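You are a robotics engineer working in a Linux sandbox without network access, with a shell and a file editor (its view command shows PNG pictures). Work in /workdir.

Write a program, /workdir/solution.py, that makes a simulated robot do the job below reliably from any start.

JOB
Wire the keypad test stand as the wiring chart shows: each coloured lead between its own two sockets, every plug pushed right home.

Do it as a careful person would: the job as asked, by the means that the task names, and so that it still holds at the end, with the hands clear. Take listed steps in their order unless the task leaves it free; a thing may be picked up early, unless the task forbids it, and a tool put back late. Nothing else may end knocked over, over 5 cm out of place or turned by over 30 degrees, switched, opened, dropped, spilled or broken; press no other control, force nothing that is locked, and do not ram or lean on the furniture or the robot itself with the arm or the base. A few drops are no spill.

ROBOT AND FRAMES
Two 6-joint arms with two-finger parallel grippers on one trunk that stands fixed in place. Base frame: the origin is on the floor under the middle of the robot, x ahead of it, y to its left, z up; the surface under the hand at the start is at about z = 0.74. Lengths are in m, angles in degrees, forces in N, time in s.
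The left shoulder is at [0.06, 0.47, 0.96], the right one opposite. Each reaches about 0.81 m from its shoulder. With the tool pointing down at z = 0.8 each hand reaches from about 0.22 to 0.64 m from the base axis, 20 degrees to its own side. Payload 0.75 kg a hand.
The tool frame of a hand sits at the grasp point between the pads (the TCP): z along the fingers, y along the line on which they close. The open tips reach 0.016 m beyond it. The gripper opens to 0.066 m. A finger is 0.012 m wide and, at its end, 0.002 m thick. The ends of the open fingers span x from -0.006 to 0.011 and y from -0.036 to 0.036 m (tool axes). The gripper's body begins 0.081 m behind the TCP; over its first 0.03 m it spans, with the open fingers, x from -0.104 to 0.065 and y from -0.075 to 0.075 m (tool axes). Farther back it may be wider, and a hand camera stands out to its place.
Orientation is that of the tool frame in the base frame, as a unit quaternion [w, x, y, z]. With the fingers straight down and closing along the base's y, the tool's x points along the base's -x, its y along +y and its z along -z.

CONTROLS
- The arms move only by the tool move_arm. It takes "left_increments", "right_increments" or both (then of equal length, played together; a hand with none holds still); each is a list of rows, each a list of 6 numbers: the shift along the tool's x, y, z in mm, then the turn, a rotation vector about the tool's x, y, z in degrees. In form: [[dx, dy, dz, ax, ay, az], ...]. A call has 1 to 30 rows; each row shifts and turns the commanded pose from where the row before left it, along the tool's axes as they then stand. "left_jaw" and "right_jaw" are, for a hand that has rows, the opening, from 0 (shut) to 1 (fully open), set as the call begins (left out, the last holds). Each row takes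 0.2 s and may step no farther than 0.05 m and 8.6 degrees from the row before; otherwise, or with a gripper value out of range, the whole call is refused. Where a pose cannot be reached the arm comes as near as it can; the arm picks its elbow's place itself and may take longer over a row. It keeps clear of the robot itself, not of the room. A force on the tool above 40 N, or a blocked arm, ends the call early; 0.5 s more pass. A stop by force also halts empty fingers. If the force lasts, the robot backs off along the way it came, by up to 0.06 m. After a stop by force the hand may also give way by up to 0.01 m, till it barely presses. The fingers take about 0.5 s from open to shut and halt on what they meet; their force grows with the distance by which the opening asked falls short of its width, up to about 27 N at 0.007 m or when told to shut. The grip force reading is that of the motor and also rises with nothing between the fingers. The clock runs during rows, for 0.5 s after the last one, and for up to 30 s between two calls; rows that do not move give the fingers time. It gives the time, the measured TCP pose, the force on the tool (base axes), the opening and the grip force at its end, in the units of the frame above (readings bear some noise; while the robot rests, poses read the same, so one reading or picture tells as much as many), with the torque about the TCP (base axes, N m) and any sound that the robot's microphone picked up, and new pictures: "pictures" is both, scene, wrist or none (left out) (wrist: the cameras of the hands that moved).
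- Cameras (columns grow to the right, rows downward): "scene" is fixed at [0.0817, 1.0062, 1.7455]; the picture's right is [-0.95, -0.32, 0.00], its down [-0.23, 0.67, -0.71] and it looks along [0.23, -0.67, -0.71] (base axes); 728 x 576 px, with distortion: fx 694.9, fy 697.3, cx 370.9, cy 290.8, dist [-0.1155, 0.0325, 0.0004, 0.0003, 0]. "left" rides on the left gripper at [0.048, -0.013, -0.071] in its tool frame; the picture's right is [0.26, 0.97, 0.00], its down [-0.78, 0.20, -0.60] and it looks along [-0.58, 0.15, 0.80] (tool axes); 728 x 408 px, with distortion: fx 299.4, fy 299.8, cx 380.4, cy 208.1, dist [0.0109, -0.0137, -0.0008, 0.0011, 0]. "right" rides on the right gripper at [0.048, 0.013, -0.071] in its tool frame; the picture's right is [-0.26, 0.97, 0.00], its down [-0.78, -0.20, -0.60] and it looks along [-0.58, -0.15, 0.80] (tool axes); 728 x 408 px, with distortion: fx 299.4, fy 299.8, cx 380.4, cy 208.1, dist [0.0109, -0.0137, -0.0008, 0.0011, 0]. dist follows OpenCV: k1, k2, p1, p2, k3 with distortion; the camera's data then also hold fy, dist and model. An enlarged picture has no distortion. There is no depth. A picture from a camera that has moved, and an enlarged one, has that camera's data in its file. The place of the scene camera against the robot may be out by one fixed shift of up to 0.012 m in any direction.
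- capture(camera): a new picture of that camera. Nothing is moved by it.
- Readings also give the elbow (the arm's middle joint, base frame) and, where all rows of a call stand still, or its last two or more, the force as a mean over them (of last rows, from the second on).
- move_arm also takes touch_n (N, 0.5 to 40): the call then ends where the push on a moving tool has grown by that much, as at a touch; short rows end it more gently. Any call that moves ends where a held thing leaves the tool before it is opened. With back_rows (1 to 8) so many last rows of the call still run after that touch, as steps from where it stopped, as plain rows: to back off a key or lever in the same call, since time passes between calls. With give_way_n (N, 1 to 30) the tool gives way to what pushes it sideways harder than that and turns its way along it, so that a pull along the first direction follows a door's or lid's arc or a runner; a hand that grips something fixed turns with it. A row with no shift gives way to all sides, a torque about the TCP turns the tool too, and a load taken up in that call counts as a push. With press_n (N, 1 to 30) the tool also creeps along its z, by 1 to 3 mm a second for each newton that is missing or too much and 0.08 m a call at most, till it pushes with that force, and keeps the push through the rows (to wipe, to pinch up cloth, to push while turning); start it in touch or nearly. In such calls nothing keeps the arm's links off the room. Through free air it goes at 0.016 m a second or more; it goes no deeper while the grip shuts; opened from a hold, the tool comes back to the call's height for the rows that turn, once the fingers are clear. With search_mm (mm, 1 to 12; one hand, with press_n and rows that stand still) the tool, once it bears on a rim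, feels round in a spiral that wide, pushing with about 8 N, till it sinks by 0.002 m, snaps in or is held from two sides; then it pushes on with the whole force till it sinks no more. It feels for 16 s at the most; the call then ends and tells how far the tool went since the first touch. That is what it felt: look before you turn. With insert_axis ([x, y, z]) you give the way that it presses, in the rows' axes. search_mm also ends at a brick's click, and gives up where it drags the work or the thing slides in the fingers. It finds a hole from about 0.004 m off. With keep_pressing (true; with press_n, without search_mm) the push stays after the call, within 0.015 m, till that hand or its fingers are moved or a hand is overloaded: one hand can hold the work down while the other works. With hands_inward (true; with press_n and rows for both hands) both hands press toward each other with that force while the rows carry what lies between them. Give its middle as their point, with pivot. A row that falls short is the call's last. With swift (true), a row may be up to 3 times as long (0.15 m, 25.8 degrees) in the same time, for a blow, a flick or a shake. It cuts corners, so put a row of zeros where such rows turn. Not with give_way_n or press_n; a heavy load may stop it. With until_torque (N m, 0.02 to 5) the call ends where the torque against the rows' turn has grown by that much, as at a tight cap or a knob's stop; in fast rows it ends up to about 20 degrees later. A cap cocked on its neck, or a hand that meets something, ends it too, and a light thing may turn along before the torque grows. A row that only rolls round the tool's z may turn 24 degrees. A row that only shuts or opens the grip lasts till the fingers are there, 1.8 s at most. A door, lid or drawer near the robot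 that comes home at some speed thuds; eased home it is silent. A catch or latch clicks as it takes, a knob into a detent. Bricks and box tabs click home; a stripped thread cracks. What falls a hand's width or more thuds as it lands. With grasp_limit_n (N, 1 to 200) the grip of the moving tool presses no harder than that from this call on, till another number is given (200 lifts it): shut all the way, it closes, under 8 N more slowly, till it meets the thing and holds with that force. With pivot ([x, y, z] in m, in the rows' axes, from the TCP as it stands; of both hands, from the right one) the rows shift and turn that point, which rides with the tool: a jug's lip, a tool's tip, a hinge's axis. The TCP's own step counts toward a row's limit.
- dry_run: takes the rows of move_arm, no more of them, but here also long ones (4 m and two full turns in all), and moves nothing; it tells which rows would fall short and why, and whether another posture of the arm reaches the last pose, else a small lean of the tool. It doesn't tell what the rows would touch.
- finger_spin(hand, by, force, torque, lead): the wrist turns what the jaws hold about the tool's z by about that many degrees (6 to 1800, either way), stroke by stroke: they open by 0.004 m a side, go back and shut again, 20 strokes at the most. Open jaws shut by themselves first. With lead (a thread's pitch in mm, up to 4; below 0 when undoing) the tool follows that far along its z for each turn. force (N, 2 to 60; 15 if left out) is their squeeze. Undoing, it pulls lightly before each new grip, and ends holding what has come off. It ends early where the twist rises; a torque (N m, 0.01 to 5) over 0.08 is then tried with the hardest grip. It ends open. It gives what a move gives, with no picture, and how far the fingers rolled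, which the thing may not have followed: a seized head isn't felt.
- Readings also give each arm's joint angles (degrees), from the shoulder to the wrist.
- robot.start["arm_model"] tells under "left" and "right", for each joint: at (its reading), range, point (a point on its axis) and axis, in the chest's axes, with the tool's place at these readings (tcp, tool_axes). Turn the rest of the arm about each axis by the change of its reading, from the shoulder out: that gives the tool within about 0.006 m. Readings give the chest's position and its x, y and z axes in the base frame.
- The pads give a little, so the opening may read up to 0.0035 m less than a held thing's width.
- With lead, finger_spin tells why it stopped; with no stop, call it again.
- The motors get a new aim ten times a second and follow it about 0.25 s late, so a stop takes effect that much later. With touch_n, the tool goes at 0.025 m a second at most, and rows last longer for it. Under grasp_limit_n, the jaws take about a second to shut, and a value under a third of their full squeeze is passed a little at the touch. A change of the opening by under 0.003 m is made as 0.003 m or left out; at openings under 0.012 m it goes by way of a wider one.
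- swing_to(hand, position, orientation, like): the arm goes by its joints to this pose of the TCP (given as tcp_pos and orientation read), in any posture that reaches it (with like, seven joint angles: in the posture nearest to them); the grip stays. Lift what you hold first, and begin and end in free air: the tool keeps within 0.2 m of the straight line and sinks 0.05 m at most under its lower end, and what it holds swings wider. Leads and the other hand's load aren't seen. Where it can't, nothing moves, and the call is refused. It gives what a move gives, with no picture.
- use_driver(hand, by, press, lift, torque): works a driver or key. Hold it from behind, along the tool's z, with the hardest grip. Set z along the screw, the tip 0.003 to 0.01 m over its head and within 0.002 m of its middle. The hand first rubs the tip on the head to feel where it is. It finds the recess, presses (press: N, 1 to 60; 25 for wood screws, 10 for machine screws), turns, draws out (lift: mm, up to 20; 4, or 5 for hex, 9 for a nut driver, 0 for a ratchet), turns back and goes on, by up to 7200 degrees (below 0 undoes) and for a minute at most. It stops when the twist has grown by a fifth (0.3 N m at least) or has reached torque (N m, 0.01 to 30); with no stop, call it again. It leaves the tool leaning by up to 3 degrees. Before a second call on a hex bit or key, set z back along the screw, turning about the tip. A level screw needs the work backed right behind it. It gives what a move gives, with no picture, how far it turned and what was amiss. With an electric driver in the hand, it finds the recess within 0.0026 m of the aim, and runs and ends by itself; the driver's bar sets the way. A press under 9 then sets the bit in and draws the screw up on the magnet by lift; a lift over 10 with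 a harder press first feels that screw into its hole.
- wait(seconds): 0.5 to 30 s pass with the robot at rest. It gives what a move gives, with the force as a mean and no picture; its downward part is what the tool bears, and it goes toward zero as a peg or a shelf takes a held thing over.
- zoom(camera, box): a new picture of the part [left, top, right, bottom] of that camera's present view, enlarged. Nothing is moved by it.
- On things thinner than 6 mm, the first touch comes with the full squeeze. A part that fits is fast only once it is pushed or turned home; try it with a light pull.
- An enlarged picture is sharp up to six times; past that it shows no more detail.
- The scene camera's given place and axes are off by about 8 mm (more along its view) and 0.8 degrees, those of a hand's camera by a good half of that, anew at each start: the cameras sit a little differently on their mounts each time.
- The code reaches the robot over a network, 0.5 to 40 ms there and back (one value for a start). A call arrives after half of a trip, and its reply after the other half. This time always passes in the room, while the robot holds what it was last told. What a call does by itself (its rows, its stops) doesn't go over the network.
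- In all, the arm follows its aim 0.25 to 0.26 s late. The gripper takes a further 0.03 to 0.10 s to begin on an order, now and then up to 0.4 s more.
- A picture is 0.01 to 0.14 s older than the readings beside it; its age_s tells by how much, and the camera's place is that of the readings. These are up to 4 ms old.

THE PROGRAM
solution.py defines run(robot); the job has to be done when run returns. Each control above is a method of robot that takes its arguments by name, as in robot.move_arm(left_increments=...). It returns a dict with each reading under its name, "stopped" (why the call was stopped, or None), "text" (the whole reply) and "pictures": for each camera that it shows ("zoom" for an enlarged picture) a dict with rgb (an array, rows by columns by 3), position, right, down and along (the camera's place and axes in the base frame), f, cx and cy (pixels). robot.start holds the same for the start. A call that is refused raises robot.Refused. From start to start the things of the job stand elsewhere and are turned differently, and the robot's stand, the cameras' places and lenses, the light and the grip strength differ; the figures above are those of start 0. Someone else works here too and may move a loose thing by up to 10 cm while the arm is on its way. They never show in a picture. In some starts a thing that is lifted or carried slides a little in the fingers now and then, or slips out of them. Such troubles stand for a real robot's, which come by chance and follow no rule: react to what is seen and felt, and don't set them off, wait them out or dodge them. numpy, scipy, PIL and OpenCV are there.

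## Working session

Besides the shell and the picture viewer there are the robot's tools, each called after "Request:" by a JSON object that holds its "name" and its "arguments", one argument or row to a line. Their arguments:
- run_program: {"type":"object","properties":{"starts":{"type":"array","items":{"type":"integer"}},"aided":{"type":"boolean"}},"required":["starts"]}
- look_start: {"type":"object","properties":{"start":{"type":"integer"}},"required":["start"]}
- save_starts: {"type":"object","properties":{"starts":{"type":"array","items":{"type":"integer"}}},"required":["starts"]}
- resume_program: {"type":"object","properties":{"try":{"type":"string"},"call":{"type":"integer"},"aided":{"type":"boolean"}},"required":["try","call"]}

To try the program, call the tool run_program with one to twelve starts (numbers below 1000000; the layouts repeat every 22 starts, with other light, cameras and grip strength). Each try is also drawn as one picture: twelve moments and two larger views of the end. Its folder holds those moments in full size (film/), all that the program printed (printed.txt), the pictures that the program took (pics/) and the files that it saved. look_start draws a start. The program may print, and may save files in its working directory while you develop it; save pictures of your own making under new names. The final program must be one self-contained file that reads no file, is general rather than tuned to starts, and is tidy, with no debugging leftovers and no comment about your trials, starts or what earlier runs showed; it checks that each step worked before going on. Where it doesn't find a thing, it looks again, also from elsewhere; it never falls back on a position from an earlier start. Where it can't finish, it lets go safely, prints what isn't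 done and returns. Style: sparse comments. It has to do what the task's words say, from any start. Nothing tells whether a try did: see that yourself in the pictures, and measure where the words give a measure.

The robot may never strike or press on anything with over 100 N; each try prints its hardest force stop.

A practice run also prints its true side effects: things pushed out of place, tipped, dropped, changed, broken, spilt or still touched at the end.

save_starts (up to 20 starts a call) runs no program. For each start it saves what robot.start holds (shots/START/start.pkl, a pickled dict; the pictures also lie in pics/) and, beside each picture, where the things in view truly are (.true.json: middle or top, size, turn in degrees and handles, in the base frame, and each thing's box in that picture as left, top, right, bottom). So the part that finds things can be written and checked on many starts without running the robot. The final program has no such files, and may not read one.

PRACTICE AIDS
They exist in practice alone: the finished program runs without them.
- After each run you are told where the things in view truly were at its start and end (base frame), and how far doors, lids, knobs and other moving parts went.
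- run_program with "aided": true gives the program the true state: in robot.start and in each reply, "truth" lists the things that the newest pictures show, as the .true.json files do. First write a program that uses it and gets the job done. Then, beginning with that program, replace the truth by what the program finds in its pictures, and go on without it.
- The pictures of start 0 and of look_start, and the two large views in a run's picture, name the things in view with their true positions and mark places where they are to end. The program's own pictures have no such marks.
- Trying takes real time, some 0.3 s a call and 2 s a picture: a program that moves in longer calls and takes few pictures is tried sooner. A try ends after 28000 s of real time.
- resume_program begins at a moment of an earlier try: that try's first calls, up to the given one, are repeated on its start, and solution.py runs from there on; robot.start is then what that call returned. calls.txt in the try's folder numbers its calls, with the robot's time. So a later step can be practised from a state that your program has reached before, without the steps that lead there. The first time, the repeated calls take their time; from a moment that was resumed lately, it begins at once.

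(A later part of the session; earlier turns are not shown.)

```bash
cd /workdir && cat dev/arm.py dev/plan.py dev/dbg.py
```

```text
JOINTS = [0, 1, 3, 4, 5, 6]
STILL = [[0.0] * 6]
TIP_X, TIP_Z = 0.0025, 0.016
FRICTION = np.radians([0.25, 0.5, 0.45, 0, 0.15, 0])
STIFFNESS = np.array([70, 160, 230, 50, 110, 50])

class Failed(Exception):
    pass

def turn(axis, deg):
    return Rotation.from_euler(axis, deg, degrees=True).as_matrix()

def rotation_vector(R):
    return Rotation.from_matrix(R).as_rotvec()

def tool_axes(yaw=0, tilt=0, roll=0):
    return turn('z', yaw) @ turn('x', roll) @ turn('y', -tilt) @ np.diag([-1., 1, -1])

def finger_corners(opening, side, up=0.03):
    k = up / 0.03
    c = np.array([[0.0075, 0, 0], [0.0075, 0.0016, 0], [-0.0025, 0, 0], [-0.0025, 0.0016, 0],
                  [0.0075 + 0.0059 * k, 0.0016 + 0.0136 * k, -up], [-0.0025 - 0.0103 * k, 0.0028 * k, -up],
                  [-0.0025 - 0.0103 * k, 0.0016 + 0.0136 * k, -up], [0.0075 + 0.0059 * k, 0.0028 * k, -up]])
    return (c + [0, opening / 2, TIP_Z]) * [1, side, 1]

class Arm:
    def __init__(self, robot, name, stand):
        self.robot, self.name, self.stand = robot, name, stand
        self.side = 1 if name == 'left' else -1
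        m, chest = robot.start['arm_model'][name], np.array(robot.start['chest position'])
        self.q0, self.limits = np.radians(m['at'])[JOINTS], np.radians(m['range'])[JOINTS]
        self.points, self.axes = np.array(m['point'])[JOINTS] + chest, unit(np.array(m['axis'])[JOINTS])
        self.p0, self.R0 = np.array(m['tcp']) + chest, Rotation.from_matrix(np.array(m['tool_axes']).T).as_matrix()
        self.offset = np.zeros(6)
        self.slack, self.sense, self.heard = np.zeros(6), np.zeros(6), ''
        self.forget()
        self.read(robot.start)
        self.aim = self.sent = self.q.copy()
        cam, (p, R, _) = Cam(robot.start['pictures'][name]), self.fk(self.q)
        self.mount_R, self.mount_p = Rotation.from_matrix(R.T @ cam.R).as_matrix(), R.T @ (cam.p - p)
        self.lens = robot.start['pictures'][name]
        self.nominal = self.in_hand()

    def fk(self, q):
        R, t, axes, points = np.eye(3), np.zeros(3), [], []
        for a, p, Rj in zip(self.axes, self.points, rotv(self.axes * (q - self.q0)[:, None])):
            axes.append(R @ a)
            points.append(R @ p + t)
            t, R = t + R @ (p - Rj @ p), R @ Rj
        tcp = R @ self.p0 + t
        return tcp, R @ self.R0, np.vstack([np.cross(axes, tcp - np.array(points)).T, np.transpose(axes)])

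    def ik(self, p, R, q):
        weight = np.array([1, 1, 1, 0.2, 0.2, 0.2])
        for _ in range(40):
            at, axes, J = self.fk(q)
            e = np.r_[p - at, rotation_vector(R @ axes.T)] * weight
            if abs(e).max() < 2e-6:
                break
            J = J * weight[:, None]
            d = np.linalg.solve(J.T @ J + 1e-5 * np.eye(6), J.T @ e)
            q = np.clip(q + d * min(1, 0.4 / abs(d).max()), *self.limits.T)
        return q, np.linalg.norm(e)

    def read(self, reply):
        self.reply = reply
        w, x, y, z = reply[self.name + '_orientation']
        self.q = self.ik(np.array(reply[self.name + '_tcp_pos']), Rotation.from_quat([x, y, z, w]).as_matrix(),
                         np.radians(reply[self.name + '_joint angles'])[JOINTS])[0]
        self.opening, self.force = reply[self.name + '_opening'], np.array(reply[self.name + '_contact_force'])

    def pose(self, q=None):
        p, R, _ = self.fk((self.q if q is None else q) + self.offset)
        back = turn('z', -self.stand[3])
        return back @ (p - self.stand[:3]) + self.shift, self.twist @ back @ R

    def joints(self, p, R, near=None):
        out = turn('z', self.stand[3])
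        p, R = out @ (p - self.shift) + self.stand[:3], out @ self.twist.T @ R
        if near is None:
            near = np.radians([0, 20, 95, 0, 65, 0])
            near[0] = -self.side * np.arctan2(*(p - self.points[0])[1::-1])
            spin = self.fk(near)[1].T @ R
            near[5] = -self.side * np.arctan2(spin[1, 0] - spin[0, 1], spin[0, 0] + spin[1, 1])
        q, error = self.ik(p, R, near + self.offset)
        return q - self.offset, error

    def nearest(self, p, R, near):
        inward = unit((self.points[0] - self.stand[:3] - p) * [1, 1, 0])
        for back in np.arange(0, 0.3, 0.01):
            q, error = self.joints(p + inward * back, R, near)
            if error < 1e-3 and q[2] > np.radians(21):
                back and say('PULLED IN', self.name, p, back)
                return q
        raise Failed('a place is out of reach')

    def stands_at(self, cam):
        self.forget()
        R, (p0, R0) = cam.R @ self.mount_R.T, self.pose()
        self.shift, self.twist = cam.p - R @ self.mount_p - p0, R @ R0.T

    def forget(self):
        self.shift, self.twist = np.zeros(3), np.eye(3)

    def camera(self, pic=None, q=None):
        p, R = self.pose(q)
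        return Cam(pic or self.lens, R @ self.mount_R, p + R @ self.mount_p)

    def in_hand(self, pic=None):
        return Cam(pic or self.lens, self.mount_R, self.mount_p)

    def unhidden(self, pic, grow=2):
        free = np.ones(pic['rgb'].shape[:2], np.uint8)
        for side in (1, -1):
            uv = self.in_hand(pic).px(finger_corners(self.opening, side, 0.07))
            cv2.fillConvexPoly(free, cv2.convexHull(np.clip(uv, -9000, 9000).round().astype(np.int32)), 0)
        return cv2.erode(free, np.ones((2 * grow + 1,) * 2, np.uint8)).astype(np.float32)

    def rows(self, goal, step):
        start, (p, R, _), (p1, R1, _) = self.aim, self.fk(self.aim), self.fk(goal)
        turning = max(np.linalg.norm(rotation_vector(R.T @ R1)), abs(goal - start).max() * 0.7)
        n = int(max(1, np.ceil(np.linalg.norm(p1 - p) / step), np.ceil(turning / 0.14)))
        shift, out = (p1 - p) / n, []
        for i in range(1, n + 1):
            after = self.fk(start + (goal - start) * i / n)[1]
            w = np.degrees(rotation_vector(R.T @ after))
            parts = int(np.linalg.norm(w) // 8.5) + 1
            out += [np.r_[(R @ rotv(np.radians(w) * k / parts)).T @ shift * 1000 / parts, w / parts].tolist() for k in range(parts)]
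            R = after
        self.aim = goal
        return out

    def send(self, rows, jaw=None, look=False):
        for i in range(0, len(rows), 30):
            args = {self.name + '_increments': rows[i:i + 30]}
            if jaw is not None:
                args[self.name + '_jaw'] = float(np.clip(jaw / 0.066, 0, 1))
            if look and i + 30 >= len(rows):
                args['pictures'] = 'wrist'
            try:
                self.read(self.robot.move_arm(**args))
            except self.robot.Refused as refusal:
                self.aim = self.sent
                raise Failed(refusal)
            self.heard += str(self.reply.get('heard', ''))
            if self.reply['stopped']:
                self.aim = self.sent = self.q.copy()
                self.slack = np.zeros(6)
                raise Failed(self.reply['stopped'])
        self.sent = self.aim
        return self.reply.get('pictures', {}).get(self.name)

    def move(self, *poses, step=0.04, rest=0, wait=0, **options):
        rows, goal = STILL * wait, self.q
        for p, R in poses:
            last = goal
            close = np.linalg.norm(rotation_vector(self.pose(last)[1].T @ R)) < 0.5 and np.linalg.norm(self.pose(last)[0] - p) < 0.1
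            goal = self.nearest(p, R, last if close else None)
            sense = np.clip((goal - last) / 0.002, -1, 1)
            rows = rows + self.rows(goal + self.slack + sense * FRICTION, step)
        pic = self.send(rows + STILL * rest, **options)
        self.sense = sense
        change = (self.aim - self.q - sense * FRICTION - self.slack)[:3]
        if len(rows) > 3 and abs(change).max() < 0.05 and abs(self.force).max() < 9:
            self.slack[:3] += 0.2 * change
        say(self.name, 't %.1f' % self.reply['t'], 'move', len(rows), 'q', np.degrees(self.q).round(), 'mm', np.round((self.pose()[0] - p) * 1000, 1), 'F', self.force, 'open', self.opening)
        return pic

    def creep(self, *poses, step=0.005, rest=1, **options):
        rows, before, goal = [], self.q, self.q
        middle = self.aim - self.q - self.sense * FRICTION
        for p, R in poses:
            last, goal = goal, self.joints(p, R, goal)[0]
            self.sense = np.where(abs(goal - last) > 0.001, np.sign(goal - last), self.sense)
            rows += self.rows(goal + middle + self.sense * FRICTION, step)
        pic = self.send(rows + STILL * rest, **options)
        say(self.name, 't %.1f' % self.reply['t'], 'creep', len(rows), 'way', np.degrees(goal - before).round(2), 'err', np.degrees(self.q - goal).round(2), 'mm', np.round((self.pose()[0] - p) * 1000, 1), 'F', self.force, 'open', self.opening)
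        return pic

    def shove(self, goal):
        """Aims beyond what the hand bears on. A stop only takes the load off, so it is made once more."""
        for _ in range(2):
            try:
                return self.send(self.rows(goal, 0.045))
            except Failed as stop:
                if 'blocked' not in str(stop) or 'snap' in self.heard:
                    return

    def zoom(self, points, pad, cam=None):
        uv = (cam or self.camera()).px(np.array(points))
        width = np.clip(((np.ptp(uv, axis=0) + 2 * pad) * [1, 728 / 408]).max(), 122, 720)
        size = np.array([width, width * 408 / 728])
        corner = np.clip((uv.max(0) + uv.min(0) - size) / 2, 0, [728, 408] - size)
        return self.picture([int(round(v)) for v in (*corner, *(corner + size))])

    def picture(self, box):
        pic = self.robot.zoom(camera=self.name, box=box)['pictures']['zoom']
        cam = Cam(pic)
        R = Rotation.from_matrix(cam.R @ self.nominal.R.T).as_matrix()
        self.q = self.ik(cam.p - R @ self.nominal.p, R, self.q)[0]
        return pic

    def finger_edges(self, cam):
        uv, normal = [], []
        for side in (1, -1):
            c = finger_corners(self.opening, side, 0.024)
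            for a, b, n in ((4, 1, 24), (1, 0, 2), (0, 2, 12), (2, 5, 18)):
                u = cam.px(c[a] + (c[b] - c[a]) * np.linspace(0.1, 0.9, n)[:, None])
                uv.append(u)
                normal.append(np.tile(side * unit(u[-1] - u[0])[::-1] * [-1, 1], (n, 1)))
        return np.vstack(uv), np.vstack(normal)

    def calibrate_mount(self, pic):
        cam, g = self.in_hand(pic), brightness(pic['rgb'])
        uv, normal = self.finger_edges(cam)
        dark = cv2.GaussianBlur(cv2.morphologyEx(g, cv2.MORPH_CLOSE, np.ones((7, 7), np.uint8)), (0, 0), 2)

        def contrast(shift):
            u = self.finger_edges(cam.at(cam.R, cam.p + shift))[0]
            return np.nan_to_num(np.minimum(sample(dark, u + 7 * normal) - sample(dark, u - 7 * normal), 0.8)).mean()
        steps = np.arange(-5, 6) * 0.003
        shift = max((cam.R @ [a, b, c] for a in np.arange(-8, 9) * 0.0017 for b in np.arange(-8, 9) * 0.0017 for c in steps[::2] * 1.1), key=contrast)
        x = np.r_[shift, 0, 0, 0]
        for half in (16, 10, 5, 3):
            uv, normal = self.finger_edges(cam.moved(x, cam.p))
            t = np.arange(-half, half + 0.1, 0.25)
            prof = np.exp(sample(g, uv[:, None] + normal[:, None] * t[:, None]))
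            rise = np.nan_to_num(prof[:, 4:] - prof[:, :-4])
            hit, ok = uv + normal * t[rise.argmax(1) + 2, None], rise.max(1) > 7

            def errors(x):
                u, n = self.finger_edges(cam.moved(x, cam.p))
                return np.r_[((u - hit) * n).sum(1)[ok], x[3:] * 60]
            r = least_squares(errors, x, loss='cauchy', f_scale=max(0.6, half / 5), x_scale=[0.001] * 3 + [0.01] * 3)
            x = r.x
        say('mount', self.name, x[:3] * 1000, np.degrees(x[3:]), (abs(r.fun) < 1.2).sum(), len(uv))
        if (abs(r.fun) < 1.2).sum() < 0.6 * len(uv):
            return False
        cam = cam.moved(x, cam.p)
        self.mount_R, self.mount_p = cam.R, cam.p
        return True

FORWARD, UP = np.array([1., 0, 0]), np.array([0, 0, 1.])
OPENING, CARRY_Z, HOVER, DETOUR = 0.028, 0.065, 0.05, 4
TILTS, ROLLS = (5, 10, 15, 20, 25, 30), (0, 10, 20, 30, -10, -20)
LYING = [(way, slide, 0) for way in (1, -1) for slide in (0, 0.006, -0.006, 0.012, -0.012)] + [(1, s, p) for p in (-0.2, 0.15) for s in (0, 0.005, -0.005)]
HELD = [(1, s, p) for p in (0, 0.2, -0.2) for s in (0, 0.006, -0.006)]
SEATED = [(1, s, 0) for s in (0, -0.005, 0.004, -0.009)]
STROKES = [(5, 0, 0), (10, 0, 0), (15, 0, 0), (19, 0, 0), (21, 0, 0), (22, 0, -3), (24, 0, 0), (24, 0, -5), (24, 0, 3),
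           (26, 0, -3), (26, -4, 0), (26, 4, 0), (28, 0, -2), (28, 0, 2)]
AIMS = np.array([[0, 0, 0], [0, 0, 0], [0, 0, 0.8], [0, 0, -0.8], [0, 0.7, 0.4], [0, -0.7, 0.4]]) * 0.001
BOXES = [([0, -0.254, -1], [0.12, 0.254, 0.06]), ([0.005, -0.106, -1], [0.12, 0.106, 0.072]),
         ([0.16, -0.33, -1], [1, 0.3, 0.3]), ([-0.02, -2, -1], [1, -0.46, 2])]

def hand_points(opening):
    t = np.linspace(0, 1, 7)[:, None]
    edges = []
    for side in (1, -1):
        c = finger_corners(opening, side)
        base = [[x, side * (opening / 2 + 0.04), -0.06] for x in (0.02, -0.025)]
        edges += [(c[1], c[4]), (c[3], c[6]), (c[2], c[5]), (c[4], base[0]), (c[6], base[1])]
        edges += [([-0.104, side * y, -0.081], [0.065, side * y, -0.081]) for y in (0.025, 0.075)]
        edges += [([0.03, side * 0.035, -0.052], [0.07, side * 0.035, -0.075])]
    return np.vstack([np.array(a) * (1 - t) + np.array(b) * t for a, b in edges])

def plug_box(socket):
    return SOCKETS[socket] - [0.045, BODY_R, BODY_R], SOCKETS[socket] + [0, BODY_R, BODY_R]

def clearance(p, R, opening, plugged):
    local = hand_points(opening)
    P = p + local @ R.T
    boxes = BOXES + [plug_box(s) for s in plugged]
    lo, hi = np.array(boxes).transpose(1, 0, 2)[:, :, None]
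    return min(np.maximum(lo - P, P - hi).max(2).min(), P[local[:, 2] < -0.02, 2].min())

def strain(arm, p, R):
    q, error = arm.joints(p, R)
    shoulder, elbow, roll, bend = *np.degrees(q[[1, 2, 5]]), np.degrees(q[4]) * np.cos(q[3])
    if error > 1e-4 or shoulder > 66 or elbow < 24 or bend < 3 or np.degrees(q[4]) > 120 or abs(roll) > 165:
        return np.inf
    return (max(0, shoulder - 50) / 10) ** 2 + (max(0, 45 - elbow) / 15) ** 2 + (max(0, 28 - bend) / 14) ** 2

def crowding(gap):
    return np.inf if gap < 0.002 else (max(0, 0.01 - gap) / 0.005) ** 2

def heading(axis):
    return np.degrees(np.arctan2(axis[1], axis[0]))

def grip_offset(tilt):
    return 0.018 if tilt > 10 else 0.02

def grip_pose(origin, axis, tilt):
    R = tool_axes(heading(axis), tilt)
    tip = origin - axis * grip_offset(tilt) + [0, 0, 0.005 * np.sin(np.radians(tilt)) - BODY_R]
    return tip - R @ [TIP_X, 0, TIP_Z], R

def pinch(point, axis, tilt):
    """The plug that would be gripped in the same pose as the cord at this point."""
    return np.r_[point[:2], BODY_R] + axis * grip_offset(tilt), axis, tilt

def backed(pose, distance):
    return pose[0] - pose[1][:, 2] * distance, pose[1]

def shifted(pose, by):
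    return pose[0] + by, pose[1]

def in_tool(pose, origin, axis):
    return pose[1].T @ (origin - pose[0]), pose[1].T @ axis

def socket_pose(held, socket, roll, depth):
    origin, axis = held
    R = tool_axes(0, np.degrees(np.arctan2(axis[2], -axis[0])), roll)
    R = rotv(np.cross(R @ axis, FORWARD)) @ R
    return SOCKETS[socket] + FORWARD * (depth - PIN_L) - R @ origin, R

def nominal_hold(tilt):
    return in_tool(grip_pose(np.zeros(3), FORWARD, tilt), np.zeros(3), FORWARD)

def socket_cost(arm, held, socket, roll, plugged):
    pose = socket_pose(held, socket, roll, PIN_L)
    return crowding(clearance(*pose, 0.02, plugged - {socket}) + 0.001) + strain(arm, *pose) + (roll / 18) ** 2

def best_roll(arm, held, socket, plugged):
    best = (np.inf, 0)
    for roll in np.multiply(ROLLS, -arm.side):
        if (roll / 18) ** 2 < best[0]:
            best = min(best, (socket_cost(arm, held, socket, roll, plugged), roll))
    return best

def pick_cost(arm, origin, axis, tilt, plugged):
    pose = grip_pose(origin, axis, tilt)
    room = min(clearance(*pose, 0.022, plugged), clearance(*backed(pose, 0.025), OPENING, plugged))
    return 0.4 * strain(arm, *pose) + 0.1 * strain(arm, *backed(pose, HOVER)) + crowding(room) + ((tilt - 17) / 15) ** 2

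def peephole(arm, held, socket, pose):
    """The pose near this one from which the camera sees the socket past the fingers and the plug."""
    cam, free = arm.in_hand(), arm.unhidden(arm.lens).astype(np.uint8)
    cv2.fillConvexPoly(free, silhouette(cam, *held, BODY_R, BODY_L), 0)
    offsets = np.array([[0, y, z] for y in range(-14, 15) for z in range(9)]) * 0.001
    room = sample(cv2.distanceTransform(free, cv2.DIST_L2, 5), cam.px((SOCKETS[socket] - pose[0] - offsets) @ pose[1]))
    return shifted(pose, offsets[np.argmax(np.minimum(np.nan_to_num(room), 22) - 500 * np.linalg.norm(offsets, axis=1))])

def dragged(origin, socket):
    away = (origin - SOCKETS[socket]) * [1, 1, 0]
    far = np.linalg.norm(away)
    return origin if far < 0.26 else np.r_[min(away[0], -0.06), SOCKET_Y[socket] + away[1] * 0.26 / far, BODY_R]

def trail(stretch, targets, plug):
    """Where a plug gets to when its cord is drawn to each of the targets, and whether it scrapes the stand."""
    scrapes = 0
    for part in np.linspace(0, 1, 20):
        hand = stretch.point + (targets - stretch.point) * part
        plug = hand + unit(plug - hand) * np.minimum(np.linalg.norm(plug - hand, axis=1, keepdims=True), stretch.back)
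        scrapes += (plug[:, 0] > -0.005) & (abs(plug[:, 1]) < 0.262)
    return plug, scrapes / 20

def distinct(plugs):
    kept = []
    for plug in sorted(plugs, key=lambda f: -f[0]):
        if all(np.linalg.norm(plug[1] - plug[2] * BODY_L / 2 - k[1] + k[2] * BODY_L / 2) > 0.018 for k in kept):
            kept.append(plug)
    return kept

import pickle, time, os, traceback
np.set_printoptions(precision=4, suppress=True, linewidth=220)
def say(*a):
    with open('say.txt', 'a') as f: print(*a, file=f)
class Spy:
    def __init__(s, robot): s.r = robot; s.start = robot.start; s.Refused = robot.Refused; s.n = 0; s.log = []; pickle.dump(robot.start, open('start.pkl', 'wb'))
    def __getattr__(s, name):
        def call(**kw):
            r = getattr(s.r, name)(**kw); s.n += 1
            s.log.append((s.n, name, kw, {k: ({c: {a: b for a, b in p.items() if a != 'rgb'} for c, p in v.items()} if k == 'pictures' else v) for k, v in r.items()}))
            for c, p in r.get('pictures', {}).items(): p['n'] = s.n
            extra = [l for l in r['text'].split('\n') if l and not l.startswith(('left', 'right', 'chest', 't:', 'pictures', 'stops so far')) and 'times; it has' not in l]
            if extra: say('  #%d' % s.n, name, extra)
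            return r
        return call
    def dump(s): pickle.dump(s.log, open('calls.pkl', 'wb'))
def keep(name, obj):
    os.makedirs('k', exist_ok=True); pickle.dump(obj, open('k/%s.pkl' % name, 'wb'))
```

```bash
cd /workdir && cat dev/vis.py
```

```text
from collections import Counter, namedtuple
from contextlib import suppress
from itertools import combinations, product
import numpy as np, cv2
from scipy.ndimage import map_coordinates, maximum_filter
from scipy.optimize import least_squares
from scipy.spatial.transform import Rotation

PITCH = 0.042
SOCKET_Y = np.array([0.232, 0.190, 0.148, 0.084, 0.042, 0, -0.042, -0.084, -0.148, -0.190, -0.232])
SOCKET_Z = 0.035
SOCKETS = np.array([[0, y, SOCKET_Z] for y in SOCKET_Y])
R_HOLE, R_DISC = 0.0026, 0.00794

def rotv(v):
    return Rotation.from_rotvec(v).as_matrix()

def unit(v):
    v = np.asarray(v, float)
    return v / np.linalg.norm(v, axis=-1, keepdims=True)

class Cam:
    def __init__(self, pic, R=None, p=None):
        self.pic, self.rgb = pic, pic['rgb']
        self.R = np.stack([pic['right'], pic['down'], pic['along']], 1) if R is None else R
        self.p = np.array(pic['position'], float) if p is None else p
        self.f = np.array([pic['f'], pic.get('fy', pic['f'])])
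        self.c = np.array([pic['cx'], pic['cy']])
        self.dist = pic.get('dist')

    def at(self, R, p):
        return Cam(self.pic, R, p)

    def moved(self, x, about):
        D = rotv(x[3:6])
        return self.at(D @ self.R, about + D @ (self.p - about) + x[:3])

    def px(self, P):
        d = (np.asarray(P) - self.p) @ self.R
        z = np.maximum(d[..., 2], 1e-3)
        x, y = d[..., 0] / z, d[..., 1] / z
        if self.dist is not None:
            k1, k2, p1, p2, _ = self.dist
            r2 = np.minimum(x * x + y * y, 2.5)
            g = 1 + k1 * r2 + k2 * r2 * r2
            x, y = x * g + 2 * p1 * x * y + p2 * (r2 + 2 * x * x), y * g + p1 * (r2 + 2 * y * y) + 2 * p2 * x * y
        return np.stack([x, y], -1) * self.f + self.c

    def ray(self, uv):
        n = (np.asarray(uv, float) - self.c) / self.f
        if self.dist is not None:
            n = cv2.undistortPoints(n.reshape(-1, 1, 2), np.eye(3), np.array(self.dist)).reshape(n.shape)
        return unit(np.concatenate([n, np.ones(n.shape[:-1] + (1,))], -1) @ self.R.T)

    def sees(self, P, margin=0):
        u = self.px(P)
        h, w = self.rgb.shape[:2]
        return (u[..., 0] > margin) & (u[..., 0] < w - 1 - margin) & (u[..., 1] > margin) & (u[..., 1] < h - 1 - margin)

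    def warp(self, img, P, fill=0):
        u = self.px(P).astype(np.float32)
        return cv2.remap(img, u[..., 0], u[..., 1], cv2.INTER_LINEAR, borderValue=fill)

def sample(img, uv):
    return map_coordinates(img, [uv[..., 1], uv[..., 0]], order=1, cval=np.nan)

def brightness(rgb, blur=0.7):
    return cv2.GaussianBlur(np.log(rgb.max(2).astype(np.float32) + 12), (0, 0), blur)

def socket_template(res, blur, outside):
    n = int(R_DISC * 1.3 / res)
    k = (np.arange(4 * (2 * n + 1)) - (4 * n + 1.5)) * res / 4
    r = np.hypot(k[:, None], k[None])
    t = np.where(r > R_DISC + 0.0006, outside, 0.) + (abs(r - R_HOLE) < 0.0003) + (abs(r - R_DISC - 0.0003) < 0.0003)
    return cv2.GaussianBlur(cv2.resize(t.astype(np.float32), (2 * n + 1,) * 2, interpolation=cv2.INTER_AREA), (0, 0), blur / res)

def socket_score(img, res, blur, scales):
    best = np.zeros(img.shape, np.float32)
    for s in scales:
        for outside in (0.4, 1.2):
            t = socket_template(res / s, blur / s, outside)
            n = len(t) // 2
            best[n:-n, n:-n] = np.maximum(best[n:-n, n:-n], cv2.matchTemplate(img, t, cv2.TM_CCOEFF_NORMED))
    return best

def find_sockets(cam):
    res = 0.0009
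    Y, Z = np.meshgrid(cam.p[1] + np.arange(0.45, -0.45, -res), np.arange(0.14, -0.08, -res))
    P = np.stack([np.full(Y.shape, -0.01), Y, Z], -1)
    img = cam.warp(brightness(cam.rgb, 0.4), P)
    score = socket_score(img, res, 0.0009, (0.76, 0.87, 1, 1.15, 1.32)) * cam.sees(P, 8)
    i, j = np.nonzero((score == maximum_filter(score, 11)) & (score > 0.55))
    k = np.argsort(-score[i, j])[:60]
    i, j = i[k], j[k]
    pts, val = P[i, j][:, 1:], score[i, j]
    found = {}
    for a in range(len(pts)):
        for b in range(len(pts)):
            d = pts[a] - pts[b]
            if not (0.65 < d[0] / PITCH < 1.45 and abs(d[1]) < 0.35 * d[0]):
                continue
            for s in (3, 4, 5, 6):
                got = {s: a, s + 1: b}
                for t in sorted(range(11), key=lambda t: abs(t - s - 0.5))[2:]:
                    near = sorted(got, key=lambda m: abs(m - t))[:3]
                    line = np.polyfit(SOCKET_Y[near], pts[[got[m] for m in near]], 1)
                    e = np.linalg.norm((pts - (line[0] * SOCKET_Y[t] + line[1])) * [1, 1.7], axis=1)
                    if e.min() < 0.005 + 0.03 * abs(SOCKET_Y[t] - SOCKET_Y[near[0]]):
                        got[t] = int(e.argmin())
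                found[tuple(sorted(got.items()))] = val[list(got.values())].sum()
    if not found:
        return {}
    return {t: cam.px(P[i[m], j[m]]) for t, m in max(found, key=found.get)}

def ring_points(cam, centres, half, usable=None, radii=(R_HOLE, R_DISC)):
    g = brightness(cam.rgb)
    a = np.arange(48) * np.pi / 24
    out_dir = np.stack([0 * a, np.cos(a), np.sin(a)], 1)
    uv, which, ring = [], [], []
    for n, c in enumerate(centres):
        px = np.linalg.norm(c - cam.p) / cam.f[0]
        step = min(0.0001, px / 2)
        for k, r in enumerate(radii):
            t = r + np.arange(-half, half, step)
            prof = sample(g, cam.px(c + out_dir[:, None] * t[None, :, None]))
            ok = np.isfinite(prof).all(1)
            prof = np.nan_to_num(prof)
            w = max(2, int(round((max(0.0006, 1.5 * px) if k == 0 else max(0.0002, 0.7 * px)) / step)))
            w = min(w, len(t) // 2 - 2)
            mid, lo, hi = prof[:, w:-w], prof[:, :-2 * w], prof[:, 2 * w:]
            s = cv2.GaussianBlur(mid - (lo + hi) / 2 - abs(hi - lo) / 4 if k == 0 else np.exp(hi - lo.min(1, keepdims=True)) - np.exp(lo - lo.min(1, keepdims=True)), (5, 1), 1)
            j = s.argmax(1)
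            ok &= (s.max(1) > (0.12 if k == 0 else 0.3)) & (j > 0) & (j < s.shape[1] - 1)
            j = np.clip(j, 1, s.shape[1] - 2)
            l, m, h = (s[np.arange(48), j + d] for d in (-1, 0, 1))
            found = cam.px(c + out_dir * (t[j + w] + step * (h - l) / np.maximum(2 * (2 * m - l - h), 1e-9))[:, None])
            if usable is not None:
                ok &= sample(usable, found) > 0.5
            uv.append(found[ok]); which += [n] * ok.sum(); ring += [k] * ok.sum()
    return np.vstack(uv), np.array(which, int), np.array(ring, int)

def ring_radius(cam, uv, centres):
    d = cam.ray(uv)
    hit = cam.p + d * ((centres[:, 0] - cam.p[0]) / d[:, 0])[:, None]
    return np.linalg.norm(hit - centres, axis=1)

HUES = {'red': (2, 13), 'yellow': (47, 13), 'green': (138, 26), 'blue': (219, 17)}
COLOURS = ['black', *HUES]
SHEEN = {'black': 0.00018, **dict.fromkeys(HUES, 0)}
BODY_R, BODY_L, PIN_L, CORD_R = 0.0065, 0.0331, 0.0136, 0.0023
BODY = [(0, 0.00545), (-0.001, BODY_R), (0.001 - BODY_L, BODY_R), (-BODY_L, 0.00545)]
SLEEVE = [(-BODY_L, 0.004), (-BODY_L - 0.01, 0.0028)]
Fit = namedtuple('Fit', 'count share origin axis')
Stretch = namedtuple('Stretch', 'back point axis shown')

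def colour_mask(rgb, colour, px_per_mm):
    if colour == 'black':
        g = brightness(rgb)
        k = int(24 * px_per_mm) | 1
        depth = cv2.morphologyEx(g, cv2.MORPH_BLACKHAT, np.ones((k, k), np.uint8))
        sat = cv2.cvtColor(cv2.GaussianBlur(rgb, (0, 0), 1), cv2.COLOR_RGB2HSV)[..., 1] / 255
        return (np.clip((depth - 0.25) / 0.3, 0, 1) * np.clip((0.55 - sat) / 0.15, 0, 1)).astype(np.float32)
    hsv = cv2.cvtColor(cv2.GaussianBlur(rgb.astype(np.float32), (0, 0), 0.6), cv2.COLOR_RGB2HSV)
    hue, width = HUES[colour]
    off = abs((hsv[..., 0] - hue + 180) % 360 - 180)
    return np.clip((width - off) / 5 + 1, 0, 1) * np.clip((hsv[..., 1] - 0.3) / 0.15, 0, 1) * (hsv[..., 2] > 22)

def foreign(rgb, colour, px_per_mm):
    masks = [colour_mask(rgb, c, px_per_mm) > 0.5 for c in HUES if c != colour]
    if colour != 'black':
        masks.append((colour_mask(rgb, 'black', px_per_mm / 3) > 0.9) & (np.ptp(cv2.blur(rgb, (3, 3)), axis=2) < 16))
    return cv2.morphologyEx(np.any(masks, 0).astype(np.uint8), cv2.MORPH_OPEN, disc(2.4 * px_per_mm))

def disc(width):
    return cv2.getStructuringElement(cv2.MORPH_ELLIPSE, (int(width) | 1,) * 2)

def table_grid(x0, x1, y0, y1, res=0.001, z=BODY_R):
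    X, Y = np.meshgrid(np.arange(x0, x1, res), np.arange(y0, y1, res), indexing='ij')
    return np.stack([X, Y, np.full(X.shape, z)], -1)

def plug_templates():
    k = np.arange(-36, 37) * 0.001
    out = []
    for a in np.radians(np.arange(0, 360, 5)):
        s = k[:, None] * np.cos(a) + k[None] * np.sin(a)
        w = abs(k[None] * np.cos(a) - k[:, None] * np.sin(a))
        parts = [(1.0, (abs(s) < 0.015) & (w < 0.0058)), (-0.7, (abs(s) < 0.015) & (w > 0.009) & (w < 0.012)),
                 (-0.45, (s > 0.020) & (s < 0.027) & (w < 0.006)), (0.25, (s < -0.018) & (s > -0.029) & (w < 0.0025)),
                 (-0.3, (s < -0.021) & (s > -0.029) & (w > 0.0055) & (w < 0.009))]
        out.append((a, sum(g * m / m.sum() for g, m in parts).astype(np.float32)))
    return out

TEMPLATES = plug_templates()

def find_plugs(cam, colour, grid, usable):
    known = cam.sees(grid, 1) & (cam.warp(usable, grid) > 0.5)
    top = cam.warp(cam.rgb, grid)
    top[~known] = 0
    m = colour_mask(top, colour, 1).astype(np.float32)
    m = np.where(m > 0.1, cv2.morphologyEx(m, cv2.MORPH_CLOSE, disc(7)), m)
    crossed = cv2.dilate(foreign(top, colour, 1) * known, disc(3)) > 0
    m[crossed] = np.maximum(cv2.morphologyEx(m * ~crossed, cv2.MORPH_CLOSE, disc(17)), 0.3)[crossed]
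    core = cv2.morphologyEx(((m > 0.5) & known).astype(np.uint8), cv2.MORPH_OPEN, disc(9))
    m = np.pad(np.where(known, m, 0.35).astype(np.float32), 60, constant_values=0.35)
    n, _, stats, _ = cv2.connectedComponentsWithStats(core)
    found = []
    for x, y, w, h, area in stats[1:]:
        if area > 1600:
            continue
        crop = m[y + 16:y + h + 104, x + 16:x + w + 104]
        score = np.array([cv2.matchTemplate(crop, t, cv2.TM_CCORR) for _, t in TEMPLATES])
        for _ in range(2):
            k, i, j = np.unravel_index(score.argmax(), score.shape)
            a = TEMPLATES[k][0]
            found.append((float(score[k, i, j]), grid[0, 0] + np.array([y - 8 + i, x - 8 + j, 0]) * 0.001, np.array([np.cos(a), np.sin(a), 0])))
            score[:, max(0, i - 11):i + 12, max(0, j - 11):j + 12] = 0
    kept = []
    for f in sorted(found, key=lambda f: -f[0]):
        if f[0] > 0.62 and all(abs((f[1] - k[1]) @ k[2]) > 0.028 or abs(np.cross(f[1] - k[1], k[2])[2]) > 0.011 for k in kept):
            kept.append(f)
    return kept

def on_table(cam, usable, centre, axis):
    grey, beside = cam.rgb.max(2), np.array([[s, w, 0] for s in np.linspace(-0.02, 0.02, 9) for w in np.linspace(0.011, 0.035, 9)])
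    bare = (grey > 0.5 * np.percentile(grey[usable > 0], 70)) & (np.ptp(cam.rgb, axis=2) < 0.25 * grey)
    seen = np.where(usable > 0, bare, 0.5).astype(np.float32)
    return all(np.nan_to_num(sample(seen, cam.px(centre + beside * [1, side, 1] @ frame(axis).T)), nan=0.5).mean() > 0.36 for side in (1, -1))

def lower_lead(rgb, usable, pair):
    """Where two leads cross, the lower one is cut into more pieces."""
    masks = [cv2.morphologyEx(((colour_mask(rgb, c, 0.6) > 0.6) * usable).astype(np.uint8), cv2.MORPH_OPEN, disc(2)) for c in pair]
    pieces = []
    for mask, other in (masks, masks[::-1]):
        _, labels, stats, _ = cv2.connectedComponentsWithStats(mask)
        pieces.append(sum(k > 0 and stats[k, 4] > 60 for k in np.unique(labels[cv2.dilate(other, disc(7)) > 0])))
    say('   pieces', pair, pieces)
    return pair[np.argmax(pieces)] if pieces[0] != pieces[1] else None

def cord_mask(cam, usable, colour, near):
    scale = 0.001 * cam.f[0] / np.linalg.norm(near - cam.p)
    return cv2.GaussianBlur((colour_mask(cam.rgb, colour, scale) * usable).astype(np.float32), (0, 0), 1.3 * scale)

def trace_cord(cam, usable, colour, origin, axis):
    """Follows a cord back from its plug, also through short hidden stretches."""
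    mask, step = cord_mask(cam, usable, colour, origin), 0.005
    kink, bend = (a.reshape(-1, 1) for a in np.meshgrid(np.linspace(-0.5, 0.5, 15), np.linspace(-0.14, 0.14, 9)))
    point, angle, cord = np.r_[(origin - axis * BODY_L)[:2], CORD_R], np.arctan2(-axis[1], -axis[0]), []
    for back in BODY_L + step * np.arange(1, 39):
        angles = angle + kink + bend * np.arange(12)
        ways = np.stack([np.cos(angles), np.sin(angles), 0 * angles], -1)
        support = np.nan_to_num(sample(mask, cam.px(point + np.cumsum(ways, 1) * step / 2)))
        k = np.argmax(support @ np.linspace(0.13, 0.04, 12) - 0.35 * kink[:, 0] ** 2 - 3 * bend[:, 0] ** 2)
        point, angle = point + ways[k, :2].mean(0) * step, angles[k, 2]
        cord.append(Stretch(back, point, -ways[k, 2], support[k, 1] > 0.4))
        if len(cord) > 6 and not any(s.shown for s in cord[-7:]):
            break
    return cord

def last_cover(cam, cord, mask):
    """How far back from the plug another cord still lies on top of this one."""
    along = np.linspace(0, 0.004, 4)[:, None]
    return max((s.back for s in cord if s.back < 0.165 and (sample(mask, cam.px(s.point + s.axis * along)) > 0.9).any()), default=0)

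def centre_on_cord(cam, usable, colour, point, axis):
    mask, side, along = cord_mask(cam, usable, colour, point), frame(axis)[:, 1], axis * np.linspace(-0.008, 0.008, 9)[:, None]
    offsets = np.arange(-0.014, 0.0145, 0.001)
    support = np.array([np.nan_to_num(sample(mask, cam.px(point + side * o + along))).mean() for o in offsets])
    k = np.argmax(support - 15 * abs(offsets))
    say('   cord', offsets[k], support[k])
    return point + side * offsets[k] if support[k] > 0.4 else None

def frame(axis):
    side = unit(np.cross([0.01, 0.02, 1], axis))
    return np.stack([axis, side, np.cross(axis, side)], 1)

def outline(cam, origin, axes, profile, spacing):
    a = np.arange(72) * np.pi / 36
    local = np.vstack([np.stack([np.full(72, s), r * np.cos(a), r * np.sin(a)], 1) for s, r in profile])
    uv = cam.px(origin + local @ axes.T)
    hull = cv2.convexHull(uv.astype(np.float32), returnPoints=False)[:, 0]
    hull = np.r_[hull, hull[0]]
    seg = np.diff(uv[hull], axis=0)
    run = np.r_[0, np.cumsum(np.linalg.norm(seg, axis=1))]
    at = np.arange(spacing / 2, run[-1], spacing)
    k = np.searchsorted(run, at) - 1
    w = ((at - run[k]) / (run[k + 1] - run[k]))[:, None]
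    return local[hull[k]] * (1 - w) + local[hull[k + 1]] * w, unit(seg[k][:, ::-1] * [1, -1]), uv[hull[:-1]].astype(np.float32)

def plug_edges(cam, img, mask, usable, origin, axes, reach):
    scale = cam.f[0] / ((origin - cam.p) @ cam.R[:, 2])
    parts = [outline(cam, origin, axes, profile, max(2., scale * 0.0006)) for profile in (BODY, SLEEVE)]
    local, normal = (np.vstack(v) for v in list(zip(*parts))[:2])
    uv = cam.px(origin + local @ axes.T)
    other = [parts[1][2]] * len(parts[0][0]) + [parts[0][2]] * len(parts[1][0])
    shown = np.array([cv2.pointPolygonTest(hull, tuple(u), True) < -0.0005 * scale for hull, u in zip(other, uv)]) & (sample(usable, uv) > 0.5)
    half = max(2., reach * scale)
    t = np.arange(-half - 3, half + 3.01, 0.5)
    Q = uv[:, None] + normal[:, None] * t[None, :, None]
    prof, own = np.nan_to_num(np.stack([sample(img[..., c], Q) for c in range(3)], -1)), np.nan_to_num(sample(mask, Q))
    s = np.linalg.norm(prof[:, 8:-4] - prof[:, 4:-8], axis=2) * (own[:, :-12] - own[:, 12:] > 0.25) * (sample(usable, Q[:, 6:-6]) > 0.5)
    j, rows = (s * np.exp(-0.5 * (t[6:-6] / half) ** 2)).argmax(1), np.arange(len(s))
    ok = shown & (s[rows, j] > 9) & (j > 0) & (j < s.shape[1] - 1)
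    j = np.clip(j, 1, s.shape[1] - 2)
    l, m, h = (s[rows, j + d] for d in (-1, 0, 1))
    hit = uv + normal * (t[j + 6] + np.clip(0.5 * (h - l) / np.maximum(2 * (2 * m - l - h), 1e-6), -0.5, 0.5))[:, None]
    return local[ok], normal[ok], hit[ok], scale, shown.sum()

def fit_outline(cam, img, mask, usable, colour, origin, axis, sigma):
    start, start_axes = origin, frame(axis)
    for reach in (0.004, 0.003, 0.002, 0.001, 0.0006):
        axes = frame(axis)
        local, normal, hit, scale, shown = plug_edges(cam, img, mask, usable, origin, axes, reach)
        if len(local) < 15:
            return Fit(0, 0, origin, axis)

        def pose(x):
            return origin + x[:3] * 0.001, rotv(axes[:, 1:] @ x[3:] * 0.03) @ axes

        def errors(o, A):
            return ((cam.px(o + local @ A.T) - hit) * normal).sum(1) - SHEEN[colour] * scale

        def cost(x):
            o, A = pose(x)
            return np.r_[robust(errors(o, A) / max(0.5, reach * scale / 6)), np.r_[(o - start) @ start_axes, A[:, 0] @ start_axes[:, 1:]] / sigma]
        o, A = pose(least_squares(cost, np.zeros(5), max_nfev=15).x)
        good = (abs(errors(o, A)) < max(1.2, 0.0002 * scale)).sum()
        origin, axis = o, A[:, 0]
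    return Fit(good, good / shown, origin, axis)

def fit_plug(cam, colour, guesses, sigma, usable):
    scale = 0.001 * cam.f[0] / ((guesses[0][0] - cam.p) @ cam.R[:, 2])
    img = cv2.GaussianBlur(cam.rgb.astype(np.float32), (0, 0), 0.8)
    mask = -2.5 * brightness(cam.rgb) if colour == 'black' else colour_mask(cam.rgb, colour, scale)
    usable = usable * (1 - cv2.dilate(foreign(cam.rgb, colour, scale), disc(7)))
    fits = []
    for origin, axis in guesses:
        fits.append(fit_outline(cam, img, mask, usable, colour, origin, axis, sigma))
        if fits[-1].count > 60 and fits[-1].share > 0.85:
            break
    return max(fits, key=lambda f: f.count)

def pose_from_sockets(cam, found):
    centres, uv = SOCKETS[list(found)], np.array(list(found.values()))
    d = cam.ray(uv)
    hit = cam.p + d * ((SOCKET_Z - cam.p[2]) / d[:, 2])[:, None]
    cam, about = cam.at(cam.R, cam.p - (hit - centres).mean(0)), centres.mean(0)
    r = least_squares(lambda x: np.r_[(cam.moved(x, about).px(centres) - uv).ravel(), x[4] * 100], np.zeros(6), loss='soft_l1')
    return cam.moved(r.x, about), abs(r.fun).max()

def socket_shift(cam, socket, reach):
    res = 0.0004
    k = np.arange(-reach - 0.012, reach + 0.012, res)
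    patch = np.stack(np.broadcast_arrays(0., k[None], k[:, None]), -1)
    score = socket_score(cam.warp(brightness(cam.rgb), SOCKETS[socket] + patch), res, res, (0.94, 1, 1.06))
    return patch[np.unravel_index(score.argmax(), score.shape)], score.max()

def fit_rings(cam, views, which, about, sigma):
    x = np.zeros(6)
    for half in (0.0018, 0.0012, 0.001):
        seen = []
        for pic, usable in views:
            c = Cam(pic, cam.R, cam.p)
            ids = np.array([i for i in which if c.moved(x, about).sees(SOCKETS[i], 4)])
            if len(ids):
                uv, w, k = ring_points(c.moved(x, about), SOCKETS[ids], half, usable)
                noise = np.maximum(0.00012, 0.7 * np.linalg.norm(SOCKETS[ids[w]] - cam.p, axis=1) / c.f[0])
                seen.append((c, uv, SOCKETS[ids[w]], np.array([R_HOLE, R_DISC])[k], noise))
        if not seen:
            return None, 0

        def errors(x):
            return np.concatenate([(ring_radius(c.moved(x, about), uv, centre) - r) / noise for c, uv, centre, r, noise in seen])
        wide = half / 0.001
        x = least_squares(lambda x: np.r_[robust(errors(x) / wide), x / sigma], x, x_scale=[0.001] * 3 + [0.01] * 3, max_nfev=20).x
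    return cam.moved(x, about), (abs(errors(x)) < 1).sum()

def robust(e):
    return np.sign(e) * np.sqrt(np.log1p(e * e))

def chart_dots(cam):
    res = 0.0007
    Y, Z = np.meshgrid(np.arange(0.42, -0.42, -res), np.arange(0.32, 0.1, -res))
    img = cam.warp(cam.rgb, np.stack([np.full(Y.shape, 0.25), Y, Z], -1))
    around = np.stack([np.cos(np.arange(24) * np.pi / 12), np.sin(np.arange(24) * np.pi / 12)], 1)
    dots = []
    for colour in COLOURS:
        mask = (colour_mask(img, colour, 0.001 / res) > 0.6).astype(np.uint8)
        depth = cv2.GaussianBlur(cv2.distanceTransform(mask, cv2.DIST_L2, 5), (0, 0), 1)
        for i, j in zip(*np.nonzero((depth == maximum_filter(depth, 21)) & (depth > 0.0033 / res) & (depth < 0.008 / res))):
            if np.nanmean(sample(mask.astype(np.float32), [j, i] + around * (1.3 * depth[i, j] + 5))) < 0.2:
                dots.append((Y[i, j], Z[i, j], colour))
    return sorted(dots, reverse=True)

def read_chart(cam):
    dots = chart_dots(cam)
    at = np.array([d[:2] for d in dots])
    for a, b in combinations(range(len(dots)), 2):
        along = unit(at[b] - at[a])
        row = [k for k in range(len(dots)) if abs((at[k] - at[a]) @ [along[1], -along[0]]) < 0.004]
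        if sorted(dots[k][2] for k in row) != sorted(COLOURS * 2):
            continue
        for spare in range(11):
            sockets = np.delete(np.arange(11), spare)
            if abs(np.polyval(np.polyfit(SOCKET_Y[sockets], at[row, 0], 2), SOCKET_Y[sockets]) - at[row, 0]).max() < 0.0035:
                return {int(s): dots[k][2] for s, k in zip(sockets, row)}
    return None

def guesses(origin, axis, variants):
    axes, middle = frame(axis), origin - axis * BODY_L / 2
    turned = [(axes @ [way * np.cos(pitch), 0, np.sin(pitch)], slide) for way, slide, pitch in variants]
    return [(middle + axis * slide + a * BODY_L / 2, a) for a, slide in turned]

def silhouette(cam, origin, axis, radius, length):
    return outline(cam, origin, frame(axis), [(0, radius), (-length, radius)], 50)[2].round().astype(np.int32)

def clutter(cam, usable, colour, origin, axis):
    scale = 0.001 * cam.f[0] / ((origin - cam.p) @ cam.R[:, 2])
    mask = foreign(cam.rgb, colour, scale)
    own = foreign(cam.rgb, 'red', scale) if colour == 'black' else (colour_mask(cam.rgb, colour, scale) > 0.5).astype(np.uint8)
    cv2.fillConvexPoly(own, silhouette(cam, origin, axis, BODY_R + 0.002, BODY_L + 0.03), 0)
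    return np.maximum(mask, own) * usable

def covered(cam, mask, origin, axis, span, half_width, upward):
    local = np.array([[-s, w, 0] for s in np.arange(*span, 0.002) for w in np.linspace(-half_width, half_width, 15)])
    shares = [np.nan_to_num(sample(mask, cam.px(origin + local @ frame(axis).T + upward * h))).mean() for h in (-0.004, 0.006, 0.014, 0.022)]
    return np.dot(shares, [1, 1, 0.8, 0.4])

def draped(cam, usable, colour, origin, axis):
    """Whether another cord lies across the front of a held plug."""
    front = np.zeros(usable.shape, np.uint8)
    cv2.fillConvexPoly(front, silhouette(cam, origin, axis, BODY_R - 0.0015, 0.02), 1)
    mask = foreign(cam.rgb, colour, 0.001 * cam.f[0] / ((origin - cam.p) @ cam.R[:, 2]))
    return (mask * front * usable).sum() > 0.1 * (front * usable).sum()

def plug_gap(cam, usable, origin, axis):
    gaps, a = np.arange(-0.003, 0.012, 0.0002), np.arange(60) * np.pi / 30
    free = usable.copy()
    cv2.fillConvexPoly(free, silhouette(cam, origin, axis, BODY_R + 0.0003, BODY_L), 0)
    ring = np.stack([0 * a, np.cos(a), np.sin(a)], 1)
    inner, outer = (cam.px(origin + gaps[:, None, None] * axis + ring * (R_DISC + d)) for d in (-0.0003, 0.0003))
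    g, shown = brightness(cam.rgb), sample(free, inner) > 0.5
    step = (np.clip(np.nan_to_num(sample(g, outer) - sample(g, inner)), -0.5, 0.5) * shown).sum(1) / np.maximum(shown.sum(1), 10)
    return gaps[step.argmax()], step.max()
```

```bash
cd /workdir && cat tmp/st2.py | head -60; cat tmp/sum.py; ls runs 2>/dev/null | tail -20; ls
```

```text
import re,sys,glob,numpy as np
rows=[]
for d in sorted(sum([glob.glob(f'/workdir/runs/{r}*') for r in sys.argv[1:]],[])):
    L=open(d+'/say.txt').read().split('\n'); tips=[]; cur=None
    log=open(d+'/say.txt').read(); sx=float(re.findall(r'refit \[ ?([\d.]+)',log)[-1]); sy=float(re.findall(r'refit \[ ?[\d.]+ +([\d.]+)',log)[-1]); sy=0.035+0.05*round((sy-0.035)/0.05); sx=0.456+0.05*round((sx-0.456)/0.05)
    Y=sy+np.array([0.232, 0.190, 0.148, 0.084, 0.042, 0, -0.042, -0.084, -0.148, -0.190, -0.232])
    for i,l in enumerate(L):
        if l.startswith('===== check'): break
        if l.startswith(('left t','right t')): arm=l.split()[0]
        if l.startswith('      tip'):
            n=[float(v) for v in re.findall(r'-?\d+\.?\d*',l)]
            T=[([float(v) for v in x[0].split(',')],float(x[1]),float(x[2])) for x in re.findall(r'\(\[([^\]]*)\], ([-\d.]+), ([-\d.]+)\)',l)]; T=[t for t in T if t[0][0]>sx-0.05]
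            if T and -4.5<n[0]<-0.5: c,yaw,t=T[0]; last=(n[1],n[2],n[3],n[4],(c[1]-Y[abs(Y-c[1]).argmin()])*1000,(c[2]-0.776)*1000,yaw+90,t-90)
        if l.startswith('   push 5 '): cur=dict(arm=arm,free=last,n=0,miss=False,snap=False,run=d[-11:],line=i); rows.append(cur)
        if l.startswith('   push') and cur and not cur['snap']: cur['n']+=1
        if 'heard: snap' in l and cur: cur['snap']=True; cur['n']+=1
        if l.startswith('MISS'): cur['miss']=True
np.set_printoptions(precision=2,suppress=True,linewidth=200)
print('cols: est y,z, est yaw,pitch | true y,z,yaw,pitch')
for arm in ('left','right'):
    for name,f in (('3',lambda r:r['n']<=3),('4-5',lambda r:4<=r['n']<=5),('6-7',lambda r:6<=r['n']<=7),('8+',lambda r:r['n']>7)):
        S=np.array([r['free'] for r in rows if r['arm']==arm and not r['miss'] and f(r)]); print(arm,name,len(S),S.mean(0),'sd',S[:,4:].std(0))
for r in rows:
    if r['miss']: print(r['run'],r['arm'],np.array(r['free']))
import re,sys,glob
for run in sys.argv[1:]:
  for d in sorted(glob.glob(f'/workdir/runs/{run}*')):
    L=open(d+'/say.txt').read().split('\n'); out=[]; cur=''; n=0; last=''
    def flush():
        global cur,n
        if cur: out.append(cur+(f' p{last}x{n}' if n else ''))
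        cur='';n=0
    for i,l in enumerate(L):
        if l.startswith('====='):
            flush(); w=l.split(); cur=(w[1][:3]+''.join(re.findall(r'\d+',l.split('call')[0])))+'/%d'%(i+1)
        elif l.startswith('   push'): n+=1; last=l.split()[1]
        elif l.startswith('   pick') and 'ahead 0.000' not in l: cur+=' slide'+l.split('ahead')[1].split()[0].replace('0.0','')
        elif l.startswith('   set down'): cur+=' SET'
        elif l.startswith('   TOW'): cur+=' TOW'
        elif l.startswith(('PUT BACK','   PULL OUT')): cur+=' '+l.strip()[:8].replace(' ','')
        elif l.startswith('   regrip'): cur+=' REGRIP'
        elif l.startswith('TROUBLE'): cur+=' !!'+' '.join(l.split()[1:]).replace('the ','').replace('plug ','')[:44]
        elif l.startswith(('PULLED','MISS','SNAG')): cur+=' '+l[:4]
        elif l.startswith('crossing') and 'None' not in l: w=l.split(); out.append('X '+w[1][:3]+w[2][:3]+':'+w[4][:3])
        elif 'stopped in' in l and l.startswith('  #'): cur+=('' if cur.endswith(' b') else ' b') if 'blocked' in l else ' STOP('+l.split('hand): ')[1][:18]+')'
        elif l.startswith(('DONE','Exception')) or 'Error' in l: flush(); out.append(l[:40])
    flush(); print(d.split('/')[-1],' | '.join(out),'\n')
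014_start9
015_start15
016_start23
016_start24
016_start26
016_start28
016_start3
016_start30
016_start32
016_start33
016_start34
016_start37
016_start38
016_start39
017_start24
017_start28
017_start30
017_start32
017_start34
017_start39
__pycache__
dev
pics
runs
shots
solution.py
start0
tmp
```

```bash
cd /workdir && python tmp/st2.py 016 017 2>&1 | head -40
```

```text
cols: est y,z, est yaw,pitch | true y,z,yaw,pitch
left 3 15 [ 0.06 -0.07 -0.03 -0.11  0.07 -0.07 -0.13 -0.33] sd [0.93 1.24 0.5  0.7 ]
left 4-5 45 [-0.   -0.24 -0.04 -0.09  0.22 -0.44 -0.47 -0.13] sd [0.84 1.42 0.62 1.15]
left 6-7 35 [ 0.15 -0.39 -0.06 -0.07  0.4  -0.11 -0.2  -0.83] sd [0.9  1.47 0.79 1.21]
left 8+ 24 [-0.22 -0.46 -0.03 -0.03 -0.29  0.67  0.21 -1.83] sd [0.79 1.55 0.71 1.03]
right 3 15 [ 0.14  0.56  0.08 -0.05  0.07  0.47  0.2   0.27] sd [1.   1.41 0.4  0.77]
right 4-5 33 [ 0.07 -0.19  0.11 -0.03 -0.15 -0.27  0.33  0.39] sd [0.99 1.24 0.59 0.65]
right 6-7 5 [-0.02 -0.14 -0.14 -0.14 -0.    0.2  -0.2   0.  ] sd [0.   0.98 0.4  0.63]
right 8+ 8 [-1.12 -1.45  0.03 -0.18 -1.13 -1.   -0.12 -0.38] sd [2.09 2.06 0.6  1.11]
016_start23 left [ 0.7  0.   0.4 -0.2  0.  -2.   0.   1. ]
016_start28 left [ 0.8 -1.6  0.4 -0.3  1.   2.   1.   0. ]
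016_start30 left [-0.6  0.2 -0.2  0.1  0.   0.   0.   0. ]
016_start33 right [ 0.   0.1  0.2 -0.1 -0.   0.   0.   0. ]
016_start33 left [-0.1 -0.1 -0.1  0.   0.   0.   0.  -1. ]
016_start37 left [-0.3 -0.9 -0.1 -0.1  0.  -1.   0.   0. ]
016_start38 left [-1.4 -2.5 -0.2 -0.7 -1.  -4.  -1.   1. ]
016_start39 left [ 0.6 -0.9 -0.2 -0.1  0.   1.   0.  -2. ]
017_start24 right [-2.  -3.6  0.  -0.7 -3.  -4.   1.   0. ]
017_start24 left [ 0.6  0.3  0.1  0.2  1.  -1.  -1.   2. ]
017_start34 left [-0.4 -0.6  0.3 -0.3 -1.  -1.   1.  -1. ]
017_start34 left [-0.3  0.2 -0.2 -0.   0.   0.   0.  -1. ]
017_start39 left [-0.7 -0.8 -0.2 -0.5  0.  -2.   0.   1. ]
```

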